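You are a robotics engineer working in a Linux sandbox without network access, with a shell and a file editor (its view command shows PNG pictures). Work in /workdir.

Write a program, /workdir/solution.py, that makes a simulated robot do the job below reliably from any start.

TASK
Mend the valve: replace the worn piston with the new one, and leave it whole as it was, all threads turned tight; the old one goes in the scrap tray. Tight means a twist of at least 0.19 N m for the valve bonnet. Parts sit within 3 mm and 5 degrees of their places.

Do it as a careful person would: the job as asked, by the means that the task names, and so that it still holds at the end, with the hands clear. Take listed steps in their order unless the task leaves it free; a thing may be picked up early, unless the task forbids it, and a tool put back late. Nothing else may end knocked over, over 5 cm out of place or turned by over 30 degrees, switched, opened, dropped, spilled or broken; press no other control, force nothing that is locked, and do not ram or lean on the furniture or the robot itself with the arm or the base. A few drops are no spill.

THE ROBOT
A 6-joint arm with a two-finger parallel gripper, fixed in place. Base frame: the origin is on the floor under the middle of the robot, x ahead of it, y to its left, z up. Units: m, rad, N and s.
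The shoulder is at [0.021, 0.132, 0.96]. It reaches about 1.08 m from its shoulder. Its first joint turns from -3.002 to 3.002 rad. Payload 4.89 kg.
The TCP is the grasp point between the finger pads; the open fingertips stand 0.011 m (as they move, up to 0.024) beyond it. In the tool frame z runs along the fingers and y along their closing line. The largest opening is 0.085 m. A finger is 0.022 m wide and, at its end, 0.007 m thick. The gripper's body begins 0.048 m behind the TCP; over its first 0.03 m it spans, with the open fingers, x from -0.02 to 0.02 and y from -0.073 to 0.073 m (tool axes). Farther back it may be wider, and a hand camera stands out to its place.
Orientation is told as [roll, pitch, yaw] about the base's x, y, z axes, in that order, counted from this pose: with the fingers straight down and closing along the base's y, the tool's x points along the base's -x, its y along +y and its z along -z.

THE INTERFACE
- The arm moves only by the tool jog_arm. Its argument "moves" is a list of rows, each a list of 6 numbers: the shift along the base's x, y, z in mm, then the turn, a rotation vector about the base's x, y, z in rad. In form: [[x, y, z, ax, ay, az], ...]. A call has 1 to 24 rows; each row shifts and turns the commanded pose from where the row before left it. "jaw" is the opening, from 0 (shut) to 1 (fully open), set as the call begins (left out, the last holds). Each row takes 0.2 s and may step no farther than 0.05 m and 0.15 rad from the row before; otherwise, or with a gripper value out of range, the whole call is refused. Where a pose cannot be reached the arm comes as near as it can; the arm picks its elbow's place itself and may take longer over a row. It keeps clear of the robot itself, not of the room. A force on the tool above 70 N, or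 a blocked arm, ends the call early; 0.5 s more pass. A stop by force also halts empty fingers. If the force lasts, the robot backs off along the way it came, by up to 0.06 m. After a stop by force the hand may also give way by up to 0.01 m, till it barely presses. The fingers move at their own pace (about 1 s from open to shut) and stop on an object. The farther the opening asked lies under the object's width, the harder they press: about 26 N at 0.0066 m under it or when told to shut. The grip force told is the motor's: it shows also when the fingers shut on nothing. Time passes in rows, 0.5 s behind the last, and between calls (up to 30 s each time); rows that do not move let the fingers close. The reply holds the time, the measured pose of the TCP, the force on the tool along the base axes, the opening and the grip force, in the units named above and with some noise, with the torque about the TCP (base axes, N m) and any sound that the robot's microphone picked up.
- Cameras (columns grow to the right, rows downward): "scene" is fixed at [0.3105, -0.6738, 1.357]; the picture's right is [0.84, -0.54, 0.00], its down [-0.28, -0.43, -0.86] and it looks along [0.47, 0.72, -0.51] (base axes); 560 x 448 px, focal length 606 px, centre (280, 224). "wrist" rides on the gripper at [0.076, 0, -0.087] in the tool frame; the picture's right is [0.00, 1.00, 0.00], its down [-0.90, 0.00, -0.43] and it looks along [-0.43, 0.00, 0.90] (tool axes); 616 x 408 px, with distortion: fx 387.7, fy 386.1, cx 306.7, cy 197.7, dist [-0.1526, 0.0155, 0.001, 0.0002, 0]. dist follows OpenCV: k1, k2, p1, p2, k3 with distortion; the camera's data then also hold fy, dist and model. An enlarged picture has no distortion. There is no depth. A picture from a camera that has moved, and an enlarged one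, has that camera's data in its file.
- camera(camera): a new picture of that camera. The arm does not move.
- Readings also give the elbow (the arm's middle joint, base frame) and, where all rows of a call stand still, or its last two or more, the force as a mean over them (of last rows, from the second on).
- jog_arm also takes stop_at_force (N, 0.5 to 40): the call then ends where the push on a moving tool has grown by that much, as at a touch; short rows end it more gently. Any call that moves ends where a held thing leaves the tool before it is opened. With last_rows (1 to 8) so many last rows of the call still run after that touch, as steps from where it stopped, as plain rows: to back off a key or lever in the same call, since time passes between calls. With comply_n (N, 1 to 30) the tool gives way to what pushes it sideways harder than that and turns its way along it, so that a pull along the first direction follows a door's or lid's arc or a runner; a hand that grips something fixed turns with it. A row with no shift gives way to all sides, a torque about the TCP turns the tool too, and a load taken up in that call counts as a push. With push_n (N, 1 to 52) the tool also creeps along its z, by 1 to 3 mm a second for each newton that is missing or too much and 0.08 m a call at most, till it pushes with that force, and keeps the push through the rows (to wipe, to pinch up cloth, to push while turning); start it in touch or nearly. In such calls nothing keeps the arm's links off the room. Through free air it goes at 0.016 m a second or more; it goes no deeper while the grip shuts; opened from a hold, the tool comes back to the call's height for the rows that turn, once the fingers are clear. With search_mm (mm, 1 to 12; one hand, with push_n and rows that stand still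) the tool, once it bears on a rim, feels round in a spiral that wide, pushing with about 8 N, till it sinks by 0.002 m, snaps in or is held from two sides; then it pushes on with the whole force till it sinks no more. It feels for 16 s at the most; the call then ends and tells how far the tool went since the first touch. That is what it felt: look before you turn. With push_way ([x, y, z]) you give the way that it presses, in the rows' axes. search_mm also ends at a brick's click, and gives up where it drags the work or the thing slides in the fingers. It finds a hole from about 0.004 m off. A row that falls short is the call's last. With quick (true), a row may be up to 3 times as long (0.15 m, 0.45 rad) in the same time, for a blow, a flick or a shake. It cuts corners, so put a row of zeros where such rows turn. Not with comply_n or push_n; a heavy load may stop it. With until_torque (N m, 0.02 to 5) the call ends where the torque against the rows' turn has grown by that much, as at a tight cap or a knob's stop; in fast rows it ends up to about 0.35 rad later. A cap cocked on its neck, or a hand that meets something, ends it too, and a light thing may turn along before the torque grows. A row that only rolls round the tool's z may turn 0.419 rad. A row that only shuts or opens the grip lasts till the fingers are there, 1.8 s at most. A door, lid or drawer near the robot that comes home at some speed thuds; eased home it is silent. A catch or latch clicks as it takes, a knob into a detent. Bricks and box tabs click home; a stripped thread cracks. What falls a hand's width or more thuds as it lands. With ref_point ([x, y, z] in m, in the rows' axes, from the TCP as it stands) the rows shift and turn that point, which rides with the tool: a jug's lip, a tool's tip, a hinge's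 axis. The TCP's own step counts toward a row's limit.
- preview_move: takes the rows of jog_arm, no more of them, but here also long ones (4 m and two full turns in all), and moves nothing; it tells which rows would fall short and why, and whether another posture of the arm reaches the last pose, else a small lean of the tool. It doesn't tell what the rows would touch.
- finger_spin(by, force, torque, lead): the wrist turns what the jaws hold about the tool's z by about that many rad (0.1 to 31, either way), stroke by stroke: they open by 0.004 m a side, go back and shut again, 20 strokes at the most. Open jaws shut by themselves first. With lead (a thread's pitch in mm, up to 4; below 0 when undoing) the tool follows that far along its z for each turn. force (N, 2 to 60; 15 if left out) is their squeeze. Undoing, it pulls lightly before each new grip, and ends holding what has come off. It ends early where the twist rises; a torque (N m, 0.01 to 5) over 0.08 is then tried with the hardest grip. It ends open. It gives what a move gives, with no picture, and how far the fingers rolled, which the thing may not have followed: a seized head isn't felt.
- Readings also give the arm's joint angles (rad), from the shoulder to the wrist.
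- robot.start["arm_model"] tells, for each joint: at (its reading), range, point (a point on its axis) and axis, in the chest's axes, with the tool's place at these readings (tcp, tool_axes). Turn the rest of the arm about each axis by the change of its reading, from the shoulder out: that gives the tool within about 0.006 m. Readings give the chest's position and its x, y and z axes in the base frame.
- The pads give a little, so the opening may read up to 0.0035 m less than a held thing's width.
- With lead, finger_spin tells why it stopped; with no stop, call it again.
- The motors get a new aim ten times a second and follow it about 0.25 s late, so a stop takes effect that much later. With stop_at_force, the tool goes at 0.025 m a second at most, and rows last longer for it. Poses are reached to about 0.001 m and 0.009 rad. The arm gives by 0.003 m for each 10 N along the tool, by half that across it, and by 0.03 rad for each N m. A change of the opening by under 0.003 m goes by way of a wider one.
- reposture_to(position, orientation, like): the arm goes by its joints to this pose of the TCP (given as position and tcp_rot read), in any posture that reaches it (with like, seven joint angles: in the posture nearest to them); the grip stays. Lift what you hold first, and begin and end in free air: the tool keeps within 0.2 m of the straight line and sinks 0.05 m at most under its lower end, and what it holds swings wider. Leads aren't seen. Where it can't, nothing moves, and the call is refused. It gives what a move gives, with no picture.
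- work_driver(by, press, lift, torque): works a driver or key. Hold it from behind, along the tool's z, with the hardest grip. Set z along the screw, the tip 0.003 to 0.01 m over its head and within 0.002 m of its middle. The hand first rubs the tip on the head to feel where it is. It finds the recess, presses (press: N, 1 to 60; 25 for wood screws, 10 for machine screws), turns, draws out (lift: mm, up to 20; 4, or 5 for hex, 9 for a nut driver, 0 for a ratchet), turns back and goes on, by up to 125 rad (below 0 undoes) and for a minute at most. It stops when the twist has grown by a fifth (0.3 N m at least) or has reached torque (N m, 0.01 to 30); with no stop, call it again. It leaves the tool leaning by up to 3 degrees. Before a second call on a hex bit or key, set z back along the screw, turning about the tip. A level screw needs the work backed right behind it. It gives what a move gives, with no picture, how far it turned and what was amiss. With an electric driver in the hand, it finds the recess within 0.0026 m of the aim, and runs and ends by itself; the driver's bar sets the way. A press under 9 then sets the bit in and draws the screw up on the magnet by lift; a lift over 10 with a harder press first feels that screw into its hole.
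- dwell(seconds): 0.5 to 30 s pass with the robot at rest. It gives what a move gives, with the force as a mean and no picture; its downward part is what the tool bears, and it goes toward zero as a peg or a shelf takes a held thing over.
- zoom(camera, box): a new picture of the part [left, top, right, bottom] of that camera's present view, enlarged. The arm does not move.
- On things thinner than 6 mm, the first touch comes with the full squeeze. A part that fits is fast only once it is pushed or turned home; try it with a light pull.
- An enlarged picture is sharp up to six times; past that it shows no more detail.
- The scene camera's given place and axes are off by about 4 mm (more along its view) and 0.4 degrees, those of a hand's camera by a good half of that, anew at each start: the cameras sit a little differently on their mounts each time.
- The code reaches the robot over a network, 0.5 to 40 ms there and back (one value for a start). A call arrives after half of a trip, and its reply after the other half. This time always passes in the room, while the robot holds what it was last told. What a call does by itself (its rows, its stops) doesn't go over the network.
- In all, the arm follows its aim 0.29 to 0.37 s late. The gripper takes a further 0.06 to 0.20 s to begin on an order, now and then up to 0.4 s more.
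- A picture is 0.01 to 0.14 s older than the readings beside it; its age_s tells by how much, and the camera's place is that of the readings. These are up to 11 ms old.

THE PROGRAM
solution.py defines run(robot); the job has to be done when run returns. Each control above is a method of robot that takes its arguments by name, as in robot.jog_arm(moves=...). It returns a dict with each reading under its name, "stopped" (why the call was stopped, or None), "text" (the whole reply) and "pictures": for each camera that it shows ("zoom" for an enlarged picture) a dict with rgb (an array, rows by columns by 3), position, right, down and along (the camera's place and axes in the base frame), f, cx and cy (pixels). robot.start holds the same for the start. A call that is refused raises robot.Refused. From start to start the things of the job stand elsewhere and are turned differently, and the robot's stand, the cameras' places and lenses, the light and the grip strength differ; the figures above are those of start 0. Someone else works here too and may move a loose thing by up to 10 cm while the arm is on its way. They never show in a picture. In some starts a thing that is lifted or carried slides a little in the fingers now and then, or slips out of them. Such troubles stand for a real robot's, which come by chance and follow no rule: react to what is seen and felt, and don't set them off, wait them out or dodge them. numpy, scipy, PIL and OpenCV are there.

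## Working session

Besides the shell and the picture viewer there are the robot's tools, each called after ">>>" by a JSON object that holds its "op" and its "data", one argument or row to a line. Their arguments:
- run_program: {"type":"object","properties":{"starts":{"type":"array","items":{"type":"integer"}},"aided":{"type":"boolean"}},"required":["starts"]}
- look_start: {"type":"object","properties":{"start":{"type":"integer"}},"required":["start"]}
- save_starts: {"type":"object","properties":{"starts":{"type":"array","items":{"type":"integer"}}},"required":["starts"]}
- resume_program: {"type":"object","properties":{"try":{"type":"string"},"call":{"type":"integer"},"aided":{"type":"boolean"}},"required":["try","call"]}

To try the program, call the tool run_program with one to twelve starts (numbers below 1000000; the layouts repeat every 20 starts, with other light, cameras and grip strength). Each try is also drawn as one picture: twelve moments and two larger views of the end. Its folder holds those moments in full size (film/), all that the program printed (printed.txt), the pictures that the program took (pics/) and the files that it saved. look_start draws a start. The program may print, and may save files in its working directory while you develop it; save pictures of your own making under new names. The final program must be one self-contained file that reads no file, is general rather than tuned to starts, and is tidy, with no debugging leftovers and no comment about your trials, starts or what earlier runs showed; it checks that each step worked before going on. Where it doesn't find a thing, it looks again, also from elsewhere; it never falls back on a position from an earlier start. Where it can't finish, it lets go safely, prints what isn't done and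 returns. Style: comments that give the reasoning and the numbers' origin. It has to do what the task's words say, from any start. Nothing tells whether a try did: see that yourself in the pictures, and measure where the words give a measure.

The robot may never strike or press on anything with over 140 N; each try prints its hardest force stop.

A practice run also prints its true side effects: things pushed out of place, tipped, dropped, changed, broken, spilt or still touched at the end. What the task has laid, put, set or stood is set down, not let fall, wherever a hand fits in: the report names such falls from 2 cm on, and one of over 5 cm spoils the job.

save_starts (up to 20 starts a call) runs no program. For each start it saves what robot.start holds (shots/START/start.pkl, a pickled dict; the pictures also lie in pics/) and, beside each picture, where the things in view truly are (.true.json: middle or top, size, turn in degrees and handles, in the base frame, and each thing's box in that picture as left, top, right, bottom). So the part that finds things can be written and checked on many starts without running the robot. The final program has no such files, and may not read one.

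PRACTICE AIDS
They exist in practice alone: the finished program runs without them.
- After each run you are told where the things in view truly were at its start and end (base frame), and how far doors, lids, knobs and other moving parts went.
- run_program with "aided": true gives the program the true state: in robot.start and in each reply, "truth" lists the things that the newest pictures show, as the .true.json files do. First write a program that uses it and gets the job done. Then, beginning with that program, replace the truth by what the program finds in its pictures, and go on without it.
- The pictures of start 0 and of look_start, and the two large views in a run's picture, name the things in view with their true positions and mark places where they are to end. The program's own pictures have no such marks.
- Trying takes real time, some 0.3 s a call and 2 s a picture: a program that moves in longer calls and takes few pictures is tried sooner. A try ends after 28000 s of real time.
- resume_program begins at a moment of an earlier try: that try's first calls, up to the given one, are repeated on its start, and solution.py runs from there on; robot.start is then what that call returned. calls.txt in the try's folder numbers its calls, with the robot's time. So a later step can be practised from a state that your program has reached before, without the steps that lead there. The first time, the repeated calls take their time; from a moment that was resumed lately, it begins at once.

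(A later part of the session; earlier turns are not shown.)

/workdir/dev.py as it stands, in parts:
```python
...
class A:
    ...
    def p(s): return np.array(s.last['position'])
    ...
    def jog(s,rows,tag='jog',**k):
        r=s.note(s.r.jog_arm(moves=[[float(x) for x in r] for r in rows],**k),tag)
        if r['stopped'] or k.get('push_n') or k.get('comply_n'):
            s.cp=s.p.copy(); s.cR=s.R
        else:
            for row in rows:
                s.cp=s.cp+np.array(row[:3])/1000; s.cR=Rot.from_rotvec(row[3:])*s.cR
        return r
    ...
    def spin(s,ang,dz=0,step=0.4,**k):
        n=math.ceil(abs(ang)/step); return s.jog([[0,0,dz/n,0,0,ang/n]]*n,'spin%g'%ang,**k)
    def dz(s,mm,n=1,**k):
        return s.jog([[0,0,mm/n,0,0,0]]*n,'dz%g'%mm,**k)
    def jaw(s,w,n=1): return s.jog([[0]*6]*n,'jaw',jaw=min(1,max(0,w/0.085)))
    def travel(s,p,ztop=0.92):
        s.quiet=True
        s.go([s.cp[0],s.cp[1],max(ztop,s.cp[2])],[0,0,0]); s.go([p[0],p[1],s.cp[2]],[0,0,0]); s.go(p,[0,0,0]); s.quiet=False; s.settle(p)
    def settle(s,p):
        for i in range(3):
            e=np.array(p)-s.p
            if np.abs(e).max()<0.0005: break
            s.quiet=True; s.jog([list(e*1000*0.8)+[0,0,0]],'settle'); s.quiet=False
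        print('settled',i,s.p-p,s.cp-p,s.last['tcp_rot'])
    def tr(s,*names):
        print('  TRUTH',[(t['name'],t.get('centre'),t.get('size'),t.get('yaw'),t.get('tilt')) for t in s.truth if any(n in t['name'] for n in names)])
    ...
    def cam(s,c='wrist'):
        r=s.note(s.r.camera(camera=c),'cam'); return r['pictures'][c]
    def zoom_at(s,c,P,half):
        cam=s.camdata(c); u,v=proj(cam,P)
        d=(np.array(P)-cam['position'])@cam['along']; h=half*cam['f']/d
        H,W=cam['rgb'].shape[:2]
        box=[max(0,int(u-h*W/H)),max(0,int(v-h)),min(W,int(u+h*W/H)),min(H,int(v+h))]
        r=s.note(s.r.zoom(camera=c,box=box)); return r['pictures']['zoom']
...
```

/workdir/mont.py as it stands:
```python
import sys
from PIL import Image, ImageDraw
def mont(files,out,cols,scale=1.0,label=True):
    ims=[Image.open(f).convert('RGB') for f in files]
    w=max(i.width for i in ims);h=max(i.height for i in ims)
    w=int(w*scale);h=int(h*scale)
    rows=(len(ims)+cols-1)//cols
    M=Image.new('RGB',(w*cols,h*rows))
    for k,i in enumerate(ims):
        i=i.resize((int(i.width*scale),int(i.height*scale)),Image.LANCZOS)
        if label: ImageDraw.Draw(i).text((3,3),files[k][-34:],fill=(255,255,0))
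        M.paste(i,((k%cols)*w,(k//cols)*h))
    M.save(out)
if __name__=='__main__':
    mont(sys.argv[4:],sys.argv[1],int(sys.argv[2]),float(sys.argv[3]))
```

View /workdir/v/a.png

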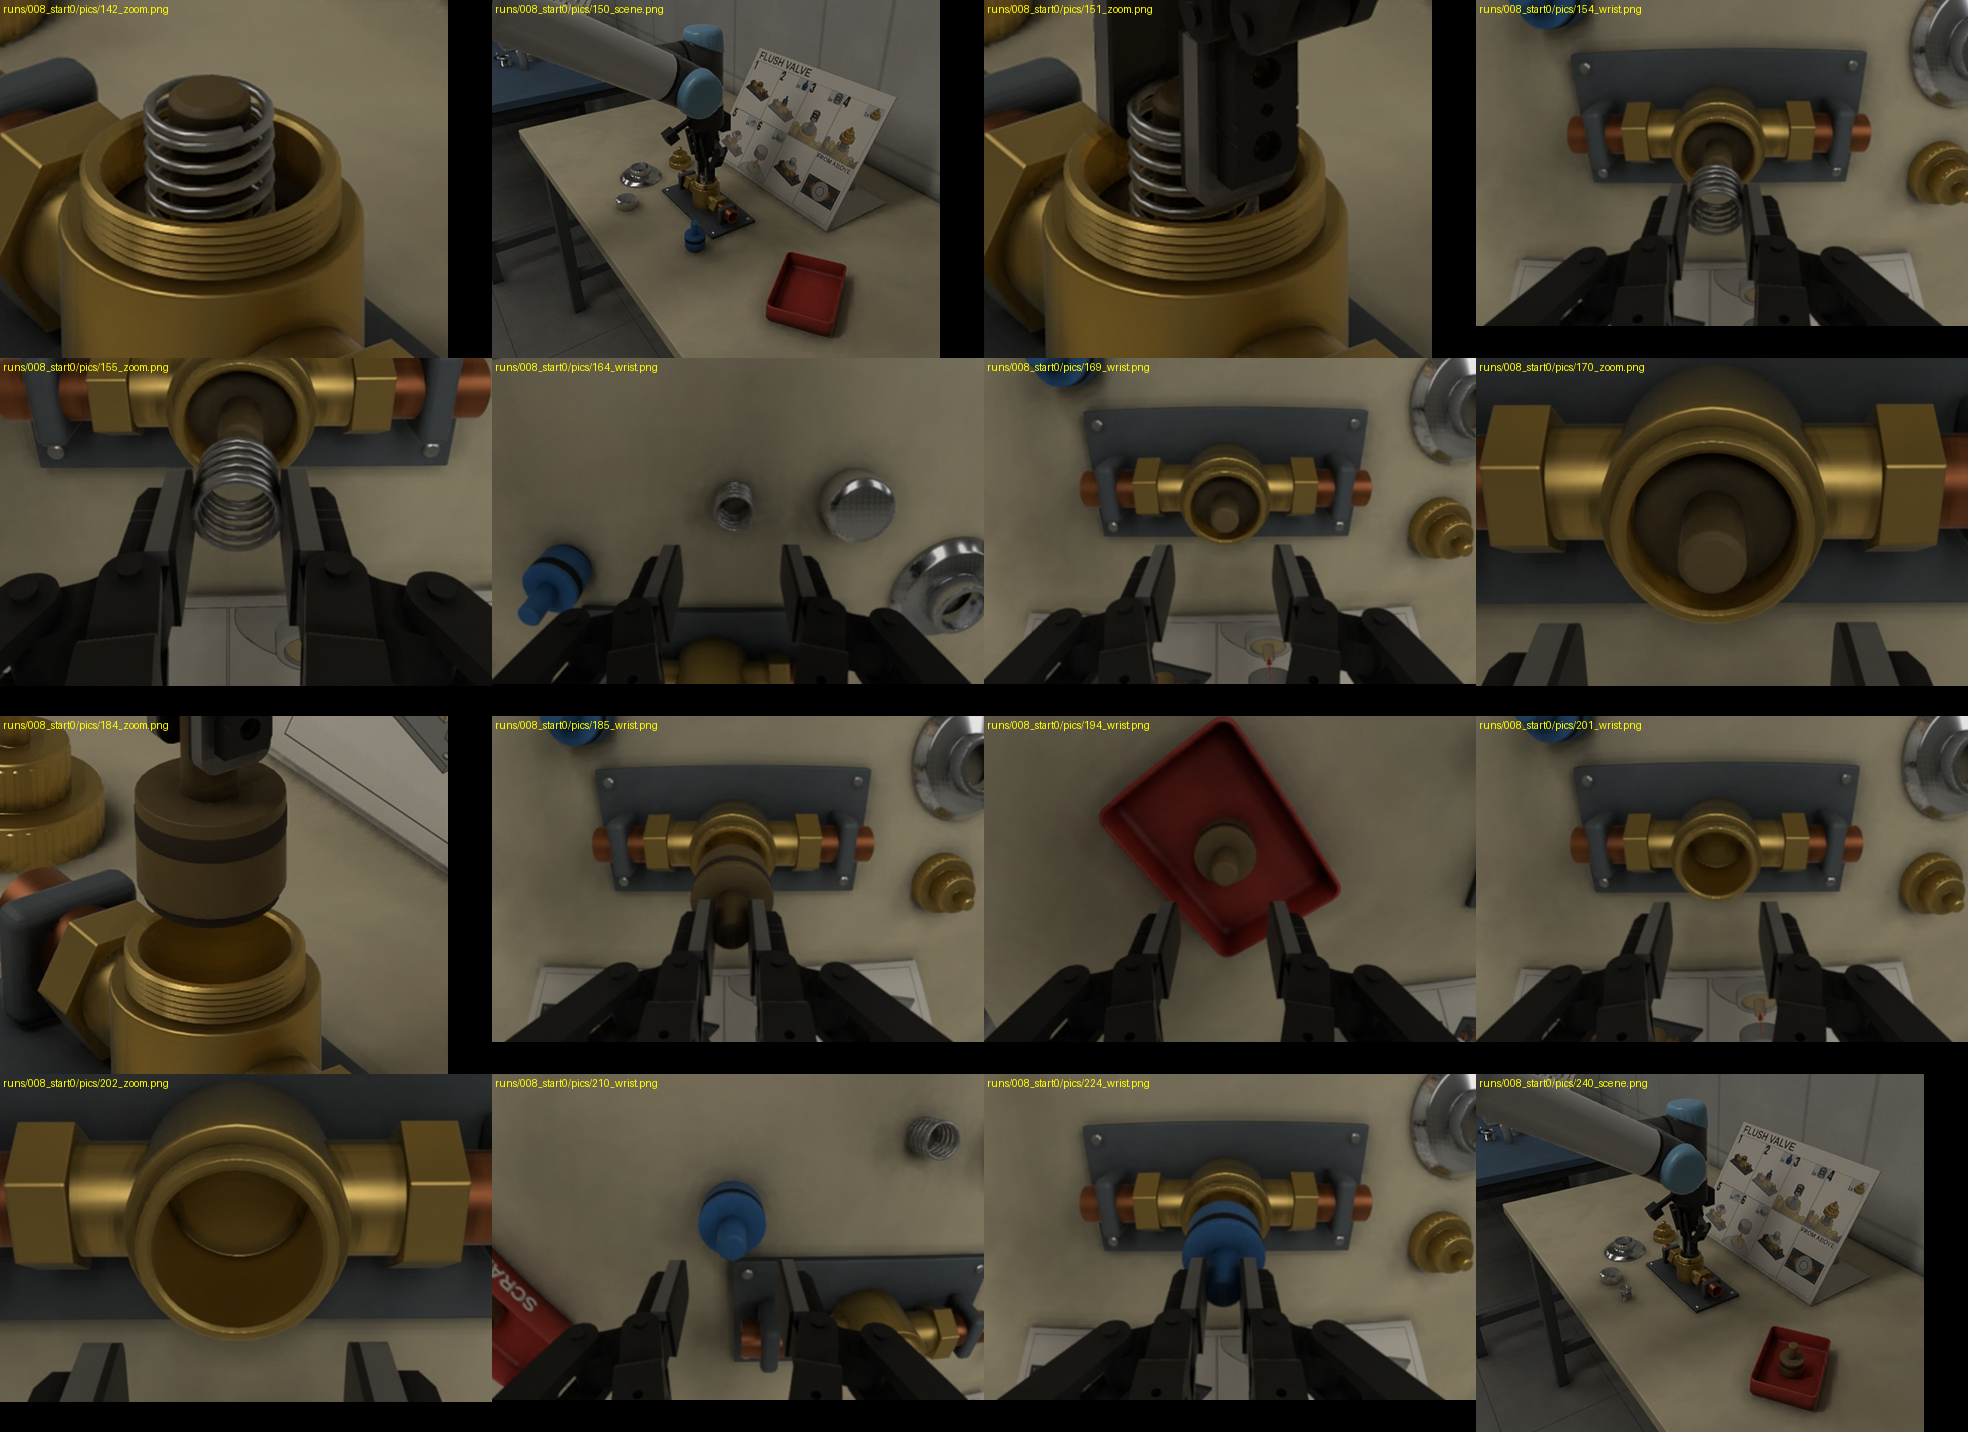

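```bash
cd /workdir; cat > exp.py <<'EOF'
def run(robot):
    a=A(robot); V=np.array([0.79,0.1,0]); N=('spring','new piston','bonnet')
    a.jaw(0.045); a.travel([0.64,0.12,0.7775]); a.jaw(0.019)
    a.travel(V+[0,0,0.872]); a.dz(-40,20,stop_at_force=3); a.jaw(0.04); a.dz(50,2); a.cam(); a.tr(*N)
    a.jaw(0.06); a.travel([0.838,0.301,0.779]); a.jaw(0)
    a.travel(V+[0,0,0.875]); a.spin(2.85); a.settle(V+[0,0,0.875]); a.dz(-40,20,stop_at_force=4); a.cam('scene'); a.tr(*N)
    for i in range(5):
        a.dz(-1.5)
        r=a.spin(-2.85,-0.9,until_torque=0.2); 
        if not r['stopped']: r=a.spin(-2.85,-0.9,until_torque=0.2)
        a.cam('scene'); a.tr('bonnet')
        if r['stopped']: break
        a.dz(1.5); a.jaw(0.05); a.spin(5.7); a.jaw(0)
    a.jog([[0]*6]*3)
    for i in range(8):
        r=a.spin(-0.03)
        if abs(r['wrist_torque'][2])>0.4: break
    a.cam('scene'); a.tr('bonnet')
    a.jaw(0.06); a.dz(50,2); a.spin(-a.last['tcp_rot'][2]); a.jaw(0.085)
    a.travel([0.724,0.299,0.782]); a.jaw(0)
    a.travel(V+[0,0,0.90]); a.cam(); a.dz(-60,24,stop_at_force=4); a.jaw(0.075); a.dz(50,2); a.cam(); a.tr('rose')
    a.travel([0.641,0.2,0.766]); a.jaw(0)
    a.travel(V+[0,0,0.885]); a.cam(); a.dz(-30,15,stop_at_force=4)
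    for i in range(12):
        r=a.dz(-1.5)
        if r['ft_force'][2]>25: break
    a.cam('scene'); a.tr('knob')
    a.jaw(0.075); a.dz(50,2); a.cam(); a.zoom_at('scene',V+[0,0,0.83],0.05); a.tr('knob','rose')
EOF
cat dev.py exp.py > solution.py
```

```text
(no output)
```

>>> {"op": "resume_program", "data": {
  "try": "008_start0",
  "call": 205,
  "aided": true
}}

```text
start 0: the program ran to its end; ended at 406 s after 120 calls; force stops 0; side effects: none; picture: runs/009_start0/film.png
truly, at the start (base frame, m): new piston middle [0.694, -0.01, 0.771], turned 69.0 degrees; chrome rose middle [0.79, 0.1, 0.821], turned -90.0 degrees; push knob middle [0.79, 0.1, 0.848], turned -90.0 degrees; scrap top [0.782, -0.239, 0.744], turned -145.0 degrees
truly, at the end (base frame, m): chrome rose middle [0.79, 0.099, 0.821], turned -90.0 degrees; push knob middle [0.79, 0.1, 0.848], turned -90.0 degrees; worn piston middle [0.782, -0.239, 0.775], turned -90.0 degrees; scrap top [0.782, -0.239, 0.744], turned -145.0 degrees; valve leaflet middle [1.036, 0.092, 0.873], turned -89.0 degrees; scrap tray middle [0.782, -0.239, 0.757], turned -145.0 degrees
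.002] F [0.6, 0.8, -1.4] T [-0.01, -0.01, 0.01] o 0.0458 g 25.2 j6 -0.049 stop True ['heard: snap', 'stopped in row 15: the force on the tool changed by as much ']
dz-1.5 t 392.0 p [0.7893, 0.1001, 0.8618] rot [0.002, -0.003, 0.002] F [3.8, 1.2, 0.2] T [-0.05, 0.04, -0.01] o 0.0458 g 25.3 j6 -0.049 stop False []
dz-1.5 t 392.9 p [0.7893, 0.1001, 0.8618] rot [0.002, -0.005, 0.002] F [3.2, 0.5, 5.3] T [0.01, 0.01, -0.03] o 0.0458 g 25.8 j6 -0.049 stop False []
dz-1.5 t 393.8 p [0.7893, 0.1001, 0.8618] rot [0.002, -0.005, 0.002] F [2.7, 1.8, 6.4] T [-0.01, 0.02, 0.0] o 0.0458 g 25.5 j6 -0.049 stop False []
dz-1.5 t 394.8 p [0.7893, 0.1001, 0.8618] rot [0.002, -0.007, 0.002] F [1.6, 1.5, 11.5] T [-0.03, 0.08, -0.03] o 0.0458 g 25.1 j6 -0.049 stop False []
dz-1.5 t 395.7 p [0.7892, 0.1001, 0.8618] rot [0.002, -0.007, 0.002] F [0.9, 2.3, 14.2] T [0.06, 0.03, 0.03] o 0.0458 g 25.6 j6 -0.049 stop False []
dz-1.5 t 396.7 p [0.7893, 0.1, 0.8618] rot [0.002, -0.007, 0.002] F [-2.6, 3.0, 17.5] T [0.02, 0.13, -0.01] o 0.0458 g 26.0 j6 -0.049 stop False []
dz-1.5 t 397.6 p [0.7893, 0.1, 0.8617] rot [0.003, -0.009, 0.002] F [-3.2, 2.8, 19.2] T [0.03, 0.05, 0.03] o 0.0458 g 26.0 j6 -0.051 stop False []
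dz-1.5 t 398.5 p [0.79, 0.1001, 0.859] rot [0.002, -0.007, 0.002] F [-3.3, 1.3, 18.1] T [0.03, 0.07, 0.01] o 0.0458 g 25.8 j6 -0.049 stop False []
dz-1.5 t 399.5 p [0.7899, 0.1001, 0.859] rot [0.002, -0.011, 0.002] F [-1.9, 1.6, 20.5] T [0.02, 0.06, -0.02] o 0.0458 g 25.7 j6 -0.049 stop False []
dz-1.5 t 400.4 p [0.7898, 0.1001, 0.8584] rot [0.002, -0.011, 0.002] F [-1.0, 1.9, 21.2] T [0.01, 0.03, -0.03] o 0.0458 g 25.7 j6 -0.049 stop False []
dz-1.5 t 401.4 p [0.7901, 0.1001, 0.8566] rot [0.002, -0.011, 0.002] F [-1.2, 2.2, 21.0] T [-0.01, 0.02, 0.0] o 0.0458 g 25.7 j6 -0.049 stop False []
dz-1.5 t 402.3 p [0.7901, 0.1001, 0.8566] rot [0.002, -0.011, 0.002] F [-2.3, 2.0, 24.0] T [-0.01, 0.11, 0.01] o 0.0458 g 25.7 j6 -0.049 stop False []
  TRUTH [('push knob', [0.79, 0.1, 0.848], [0.046, 0.046, 0.024], -90.0, 0)]
jaw t 404.7 p [0.7901, 0.1001, 0.8567] rot [0.0, -0.011, 0.002] F [-0.7, 0.2, 0.4] T [-0.01, -0.01, 0.0] o 0.0751 g 0.0 j6 -0.049 stop False ['mean force: [-0.1, 0.02, -0.1]']
dz50 t 405.9 p [0.7879, 0.1001, 0.8925] rot [-0.002, 0.0, 0.002] F [0.0, -0.5, 0.7] T [0.0, -0.02, 0.0] o 0.0751 g 0.1 j6 -0.047 stop False []
  TRUTH [('chrome rose', [0.79, 0.099, 0.821], [0.104, 0.104, 0.029], -90.0, 0), ('push knob', [0.79, 0.1, 0.848], [0.046, 0.046, 0.024], -90.0, 0)]
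```

```bash
cd /workdir; d=$(ls -d runs/* | tail -1); cut -c1-260 $d/printed.txt | head -58; tail -1 $d/calls.txt; python3 mont.py v/a.png 3 0.8 $(ls $d/pics/*.png | grep -v scene| tail -6)
```

```text
jaw t 247.5 p [0.7895, 0.0993, 0.8375] rot [0.005, -0.002, 0.003] F [0.8, -0.8, -0.4] T [-0.01, 0.01, 0.0] o 0.0456 g 0.2 j6 -0.052 stop False ['mean force: [0.06, 0.27, 0.0]']
settled 2 [0.0005 0.0003 0.0003] [0.0006 0.0017 0.0007] [-0.004, 0.0, 0.003]
jaw t 255.9 p [0.6408, 0.1212, 0.7776] rot [-0.004, 0.0, 0.003] F [0.7, -0.7, 0.8] T [0.05, 0.0, 0.0] o 0.0255 g 22.0 j6 -0.024 stop False ['mean force: [-0.06, -0.01, 0.24]']
settled 1 [-0.0003 -0.0001 -0.0003] [ 0.0008 -0.0001  0.001 ] [-0.004, 0.0, 0.003]
dz-40 t 265.6 p [0.7909, 0.0998, 0.8376] rot [-0.004, 0.0, 0.003] F [0.8, 0.3, 0.1] T [0.0, 0.01, 0.0] o 0.0255 g 22.4 j6 -0.049 stop True ['stopped in row 20: the force on the tool changed by as much ']
jaw t 266.9 p [0.7909, 0.0998, 0.8376] rot [-0.004, 0.0, 0.003] F [-0.5, -0.6, 0.0] T [-0.02, 0.0, -0.01] o 0.0406 g 0.1 j6 -0.049 stop False ['mean force: [-0.14, 0.06, -0.24]']
dz50 t 268.1 p [0.7901, 0.0991, 0.8873] rot [-0.002, -0.002, 0.003] F [-0.1, -1.0, 0.1] T [-0.03, 0.01, -0.01] o 0.0406 g 0.2 j6 -0.051 stop False []
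  TRUTH [('new piston', [0.79, 0.099, 0.797], [0.042, 0.042, 0.062], 69.0, 0), ('valve spring', [0.791, 0.1, 0.813], [0.026, 0.026, 0.026], -90.0, 0), ('valve bonnet', [0.838, 0.301, 0.765], [0.059, 0.059, 0.05], -93.0, 0)]
jaw t 269.4 p [0.7901, 0.0993, 0.8871] rot [-0.004, 0.0, 0.003] F [0.4, 0.0, 0.6] T [0.04, 0.02, 0.0] o 0.0609 g 0.2 j6 -0.051 stop False ['mean force: [0.18, 0.0, -0.18]']
settled 1 [-0.0004 -0.0001  0.0002] [-0.0006  0.0003  0.    ] [0.003, 0.0, -0.005]
jaw t 276.4 p [0.8376, 0.3008, 0.7793] rot [0.003, 0.0, -0.005] F [-0.2, -0.3, 0.7] T [0.0, -0.03, 0.0] o 0.0382 g 25.5 j6 0.213 stop False ['mean force: [0.05, -0.08, 0.09]']
settled 2 [ 0.0002 -0.0003 -0.0003] [0.001  0.0006 0.0002] [0.003, 0.0, -0.005]
spin2.85 t 285.2 p [0.7904, 0.0999, 0.8754] rot [0.0, -0.002, 2.843] F [-0.5, -0.2, -1.8] T [0.01, -0.03, 0.03] o 0.0382 g 26.0 j6 -2.892 stop False []
settled 0 [ 0.0004 -0.0001  0.0004] [0.001  0.0006 0.0002] [0.0, -0.002, 2.843]
dz-40 t 289.1 p [0.7901, 0.1001, 0.8458] rot [0.0, -0.002, 2.845] F [0.2, 0.2, -1.8] T [-0.12, 0.0, 0.0] o 0.0382 g 25.9 j6 -2.892 stop True ['stopped in row 17: the force on the tool changed by as much ']
  TRUTH [('new piston', [0.79, 0.099, 0.797], [0.042, 0.042, 0.062], 69.0, 0), ('valve spring', [0.791, 0.1, 0.813], [0.026, 0.026, 0.026], -90.0, 0), ('valve bonnet', [0.79, 0.1, 0.831], [0.059, 0.059, 0.05], 70.0, 0)]
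dz-1.5 t 290.1 p [0.7901, 0.1001, 0.8457] rot [0.0, -0.002, 2.845] F [-1.0, -1.0, 1.2] T [-0.02, 0.01, 0.02] o 0.0382 g 26.1 j6 -2.892 stop False []
spin-2.85 t 292.4 p [0.79, 0.1, 0.8448] rot [0.0, -0.002, 0.0] F [0.4, 0.0, 1.9] T [0.01, -0.01, 0.06] o 0.0382 g 25.5 j6 -0.045 stop False []
spin-2.85 t 294.8 p [0.7902, 0.0999, 0.8437] rot [0.0, -0.002, -2.855] F [-0.2, -1.0, 3.2] T [-0.04, -0.02, 0.0] o 0.0382 g 26.2 j6 2.808 stop False []
  TRUTH [('valve bonnet', [0.79, 0.1, 0.829], [0.059, 0.059, 0.05], 104.0, 0)]
dz1.5 t 295.8 p [0.7902, 0.0999, 0.8437] rot [0.0, -0.002, -2.855] F [0.6, 0.6, -1.6] T [-0.02, -0.04, -0.01] o 0.0382 g 25.9 j6 2.808 stop False []
jaw t 297.1 p [0.7902, 0.0999, 0.8438] rot [0.0, -0.002, -2.855] F [0.4, 0.5, -0.6] T [0.0, -0.04, 0.0] o 0.0504 g 0.1 j6 2.808 stop False ['mean force: [0.17, 0.19, -0.68]']
spin5.7 t 300.9 p [0.7905, 0.1, 0.8449] rot [0.002, -0.002, 2.85] F [0.1, 0.1, 0.3] T [0.04, 0.0, 0.0] o 0.0504 g 0.1 j6 -2.896 stop False []
jaw t 303.1 p [0.7904, 0.0999, 0.8448] rot [0.003, -0.002, 2.85] F [0.6, 0.3, -0.5] T [-0.02, 0.03, 0.02] o 0.0382 g 25.1 j6 -2.897 stop False ['mean force: [-0.08, -0.01, 0.17]']
dz-1.5 t 304.1 p [0.7904, 0.0999, 0.8448] rot [0.003, -0.002, 2.85] F [-1.1, -0.5, 3.9] T [0.01, 0.06, 0.01] o 0.0382 g 25.7 j6 -2.897 stop False []
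spin-2.85 t 306.4 p [0.7896, 0.0999, 0.8439] rot [0.004, 0.0, 0.001] F [-2.6, -3.1, 4.0] T [-0.02, 0.02, 0.04] o 0.0382 g 25.7 j6 -0.049 stop False []
spin-2.85 t 308.7 p [0.7903, 0.1004, 0.8429] rot [0.004, 0.0, -2.848] F [-1.3, -0.1, 3.4] T [-0.01, 0.04, 0.02] o 0.0382 g 25.3 j6 2.803 stop False []
  TRUTH [('valve bonnet', [0.79, 0.1, 0.827], [0.059, 0.059, 0.05], 137.0, 0)]
dz1.5 t 309.7 p [0.7903, 0.1004, 0.8429] rot [0.003, 0.0, -2.852] F [-0.6, 0.7, 2.3] T [0.0, 0.02, 0.01] o 0.0382 g 26.3 j6 2.806 stop False []
jaw t 310.9 p [0.7904, 0.1003, 0.8419] rot [0.003, 0.0, -2.852] F [-0.3, -0.4, 1.1] T [0.02, 0.01, 0.05] o 0.0504 g 0.0 j6 2.806 stop False ['mean force: [-0.01, 0.17, 0.52]']
spin5.7 t 314.6 p [0.7907, 0.1008, 0.8422] rot [0.0, -0.004, 2.847] F [-0.2, -0.4, 0.1] T [-0.02, -0.02, 0.02] o 0.0504 g 0.0 j6 -2.892 stop False []
jaw t 315.9 p [0.7905, 0.1, 0.8423] rot [0.002, -0.004, 2.847] F [-0.7, -0.4, 0.2] T [-0.03, -0.01, 0.05] o 0.0378 g 25.7 j6 -2.894 stop False ['mean force: [-0.04, -0.24, 0.09]']
dz-1.5 t 316.9 p [0.7905, 0.1, 0.8423] rot [0.002, -0.004, 2.847] F [-0.6, 0.2, 1.1] T [0.06, 0.01, 0.0] o 0.0378 g 26.1 j6 -2.894 stop False []
spin-2.85 t 319.2 p [0.7894, 0.1001, 0.8413] rot [0.002, 0.002, 0.003] F [-5.1, -0.7, 5.6] T [-0.04, 0.04, 0.06] o 0.0378 g 25.8 j6 -0.051 stop False []
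spin-2.85 t 321.6 p [0.7906, 0.1001, 0.8405] rot [0.002, 0.002, -2.85] F [0.1, 0.4, 2.8] T [0.01, 0.0, 0.03] o 0.0378 g 26.1 j6 2.803 stop False []
  TRUTH [('valve bonnet', [0.79, 0.1, 0.826], [0.059, 0.059, 0.05], 171.0, 0)]
dz1.5 t 322.6 p [0.7906, 0.1001, 0.8405] rot [0.002, 0.002, -2.85] F [0.1, -0.2, 0.5] T [0.0, -0.01, 0.01] o 0.0378 g 25.6 j6 2.805 stop False []
jaw t 323.9 p [0.7906, 0.1001, 0.8405] rot [0.002, 0.002, -2.85] F [-0.6, -0.1, -0.1] T [0.04, 0.04, 0.02] o 0.0505 g 0.0 j6 2.805 stop False ['mean force: [-0.08, -0.11, 0.04]']
spin5.7 t 327.6 p [0.7895, 0.1007, 0.8409] rot [-0.002, -0.002, 2.848] F [0.4, 0.8, -0.3] T [0.02, -0.04, 0.01] o 0.0505 g 0.1 j6 -2.896 stop False []
jaw t 329.0 p [0.7894, 0.1002, 0.8411] rot [-0.002, -0.002, 2.848] F [-0.3, -1.2, 0.1] T [0.07, 0.0, -0.04] o 0.0376 g 26.0 j6 -2.896 stop False ['mean force: [-0.33, -0.15, 0.26]']
dz-1.5 t 329.9 p [0.7894, 0.1002, 0.8411] rot [-0.002, -0.002, 2.848] F [-0.3, -0.5, 3.3] T [0.0, 0.03, 0.02] o 0.0376 g 26.0 j6 -2.896 stop False []
spin-2.85 t 331.8 p [0.79, 0.0999, 0.8396] rot [0.0, 0.0, 1.042] F [-0.2, 1.3, 0.6] T [-0.09, 0.01, -0.24] o 0.0376 g 25.8 j6 -1.089 stop True ['stopped in row 7: the torque grew by the amount asked; the c']
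  TRUTH [('valve bonnet', [0.79, 0.1, 0.825], [0.059, 0.059, 0.05], 81.0, 0)]
jog t 333.2 p [0.79, 0.0998, 0.8397] rot [0.002, -0.002, 1.114] F [-0.2, 0.4, 0.2] T [-0.05, -0.03, -0.2] o 0.0376 g 25.9 j6 -1.161 stop False ['mean force: [0.01, 0.11, 0.01]']
spin-0.03 t 334.2 p [0.79, 0.0998, 0.8397] rot [0.002, -0.002, 1.096] F [0.2, 0.2, -0.9] T [-0.02, -0.01, 0.24] o 0.0376 g 25.8 j6 -1.143 stop False []
spin-0.03 t 335.1 p [0.79, 0.0998, 0.8397] rot [0.002, -0.002, 1.07] F [0.4, 0.2, 0.3] T [-0.04, -0.01, 0.27] o 0.0376 g 25.8 j6 -1.117 stop False []
spin-0.03 t 336.0 p [0.79, 0.0998, 0.8397] rot [0.002, -0.002, 1.037] F [-0.5, -0.1, 0.4] T [0.04, 0.01, 0.33] o 0.0376 g 25.6 j6 -1.084 stop False []
spin-0.03 t 337.0 p [0.79, 0.0998, 0.8397] rot [0.002, -0.002, 1.009] F [-0.4, -0.3, 0.5] T [0.02, -0.01, 0.33] o 0.0376 g 25.9 j6 -1.056 stop False []
spin-0.03 t 337.9 p [0.79, 0.0998, 0.8397] rot [0.002, -0.002, 0.978] F [-0.6, 0.8, -0.6] T [0.02, -0.01, 0.37] o 0.0376 g 25.9 j6 -1.025 stop False []
spin-0.03 t 338.9 p [0.79, 0.0998, 0.8397] rot [0.002, -0.002, 0.952] F [0.2, -0.6, -0.2] T [-0.01, -0.01, 0.34] o 0.0376 g 25.3 j6 -0.998 stop False []
spin-0.03 t 339.8 p [0.79, 0.0998, 0.8396] rot [0.002, -0.002, 0.914] F [0.6, -0.1, 0.3] T [-0.03, 0.02, 0.37] o 0.0376 g 25.7 j6 -0.963 stop False []
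spin-0.03 t 340.7 p [0.79, 0.0998, 0.8396] rot [0.002, -0.002, 0.89] F [-0.3, -0.1, -0.9] T [0.03, -0.02, 0.31] o 0.0376 g 25.4 j6 -0.937 stop False []
  TRUTH [('valve bonnet', [0.79, 0.1, 0.825], [0.059, 0.059, 0.05], 69.0, 0)]
jaw t 342.3 p [0.79, 0.0998, 0.8397] rot [0.002, -0.002, 0.878] F [-0.9, 0.1, 0.2] T [-0.02, 0.0, 0.04] o 0.0599 g 0.0 j6 -0.925 stop False ['mean force: [-0.29, -0.16, -0.01]']
dz50 t 343.4 p [0.7894, 0.1, 0.8902] rot [0.002, -0.002, 0.878] F [0.4, 0.5, -0.3] T [0.01, 0.01, -0.02] o 0.0599 g 0.0 j6 -0.925 stop False []
spin-0.878 t 344.8 p [0.7895, 0.1, 0.8903] rot [0.002, -0.002, 0.0] F [-0.3, 0.4, 0.2] T [0.05, 0.04, -0.01] o 0.0599 g 0.2 j6 -0.047 stop False []
jaw t 346.3 p [0.7895, 0.1, 0.8903] rot [0.002, -0.002, 0.0] F [1.0, 0.2, -0.5] T [-0.03, -0.01, -0.02] o 0.0847 g 0.1 j6 -0.047 stop False ['mean force: [-0.03, -0.2, -0.08]']
settled 2 [0.0006 0.0001 0.    ] [ 0.0008  0.0001 -0.0005] [0.002, 0.0, 0.073]
325 406.0 s zoom
```

View /workdir/v/a.png

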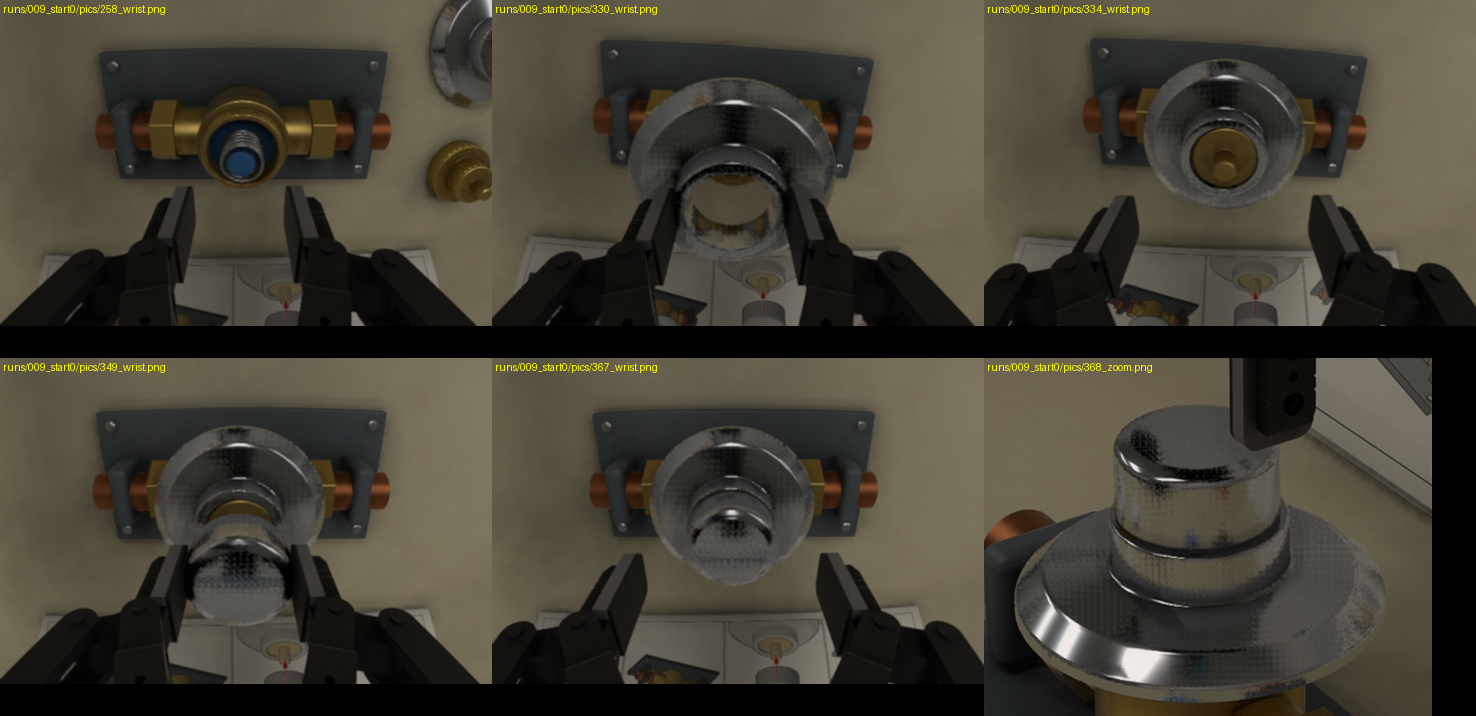

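```bash
cd /workdir; cat > vis.py <<'EOF'
import json,numpy as np,cv2
from PIL import Image
def load(p):
    c=json.load(open(p[:-4]+'.json'))
    for k in ('position','right','down','along'): c[k]=np.array(c[k],float)
    c['rgb']=np.array(Image.open(p).convert('RGB')); return c
def proj(c,P):
    d=np.array(P)-c['position']; z=d@c['along']; x=d@c['right']/z; y=d@c['down']/z
    if c.get('dist') is not None:
        k1,k2,p1,p2,k3=c['dist']; r2=x*x+y*y; g=1+k1*r2+k2*r2*r2+k3*r2**3
        x,y=x*g+2*p1*x*y+p2*(r2+2*x*x), y*g+p1*(r2+2*y*y)+2*p2*x*y
    return np.stack([c['cx']+c['f']*x, c['cy']+c.get('fy',c['f'])*y],-1)
def ring(xy,r,z,n=90):
    a=np.linspace(0,2*np.pi,n); return np.stack([xy[0]+r*np.cos(a),xy[1]+r*np.sin(a),np.full(n,z)],-1)
def draw(c,curves,s=2,off=(0,0),gain=1.6):
    im=cv2.resize(np.clip(c['rgb']*gain,0,255).astype(np.uint8),None,fx=s,fy=s,interpolation=cv2.INTER_CUBIC)
    for P in curves:
        for u,v in (proj(c,P)+off)*s: cv2.circle(im,(int(round(u)),int(round(v))),1,(0,255,0),-1)
    return im
EOF
cat > g1.py <<'EOF'
from vis import *
V=(0.79,0.1)
def rings(l,xy=V,dz=0): return [ring(xy,r/1000,z/1000+0.74+dz) for r,z in l]
ims=[]
c=load('runs/004_start0/pics/048_zoom.png')
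top=proj(c,[0.79,0.1,0.85]); print(top); off=np.array([260.5,86])-top; print(off)
ims.append(draw(c,rings([(6,110),(6,93),(19,93),(19,75),(29.5,75),(29.5,60)]),off=off,s=1.7))
for f,l,dz in (('runs/007_start0/pics/139_zoom.png',[(8,88),(13,86),(13,60),(25.5,71),(21.5,71),(25.5,60),(29.5,60)],0),
   ('runs/004_start0/pics/016_zoom.png',[(6,110),(25,95),(20,95),(25,82),(44,75),(52,69),(52,66)],0),
   ('runs/002_start0/pics/007_zoom.png',[(23,118),(23,96),(25,95),(25,82),(44,75),(52,69),(52,66)],0)):
    c2=load(f); ims.append(draw(c2,rings(l),off=off*c2['f']/c['f'],s=1.7))
Image.fromarray(np.vstack([np.hstack(ims[:2]),np.hstack(ims[2:])])).save('v/a.png')
EOF
python3 g1.py
```

```text
[282.50754197  99.20941829]
[-22.00754197 -13.20941829]
```

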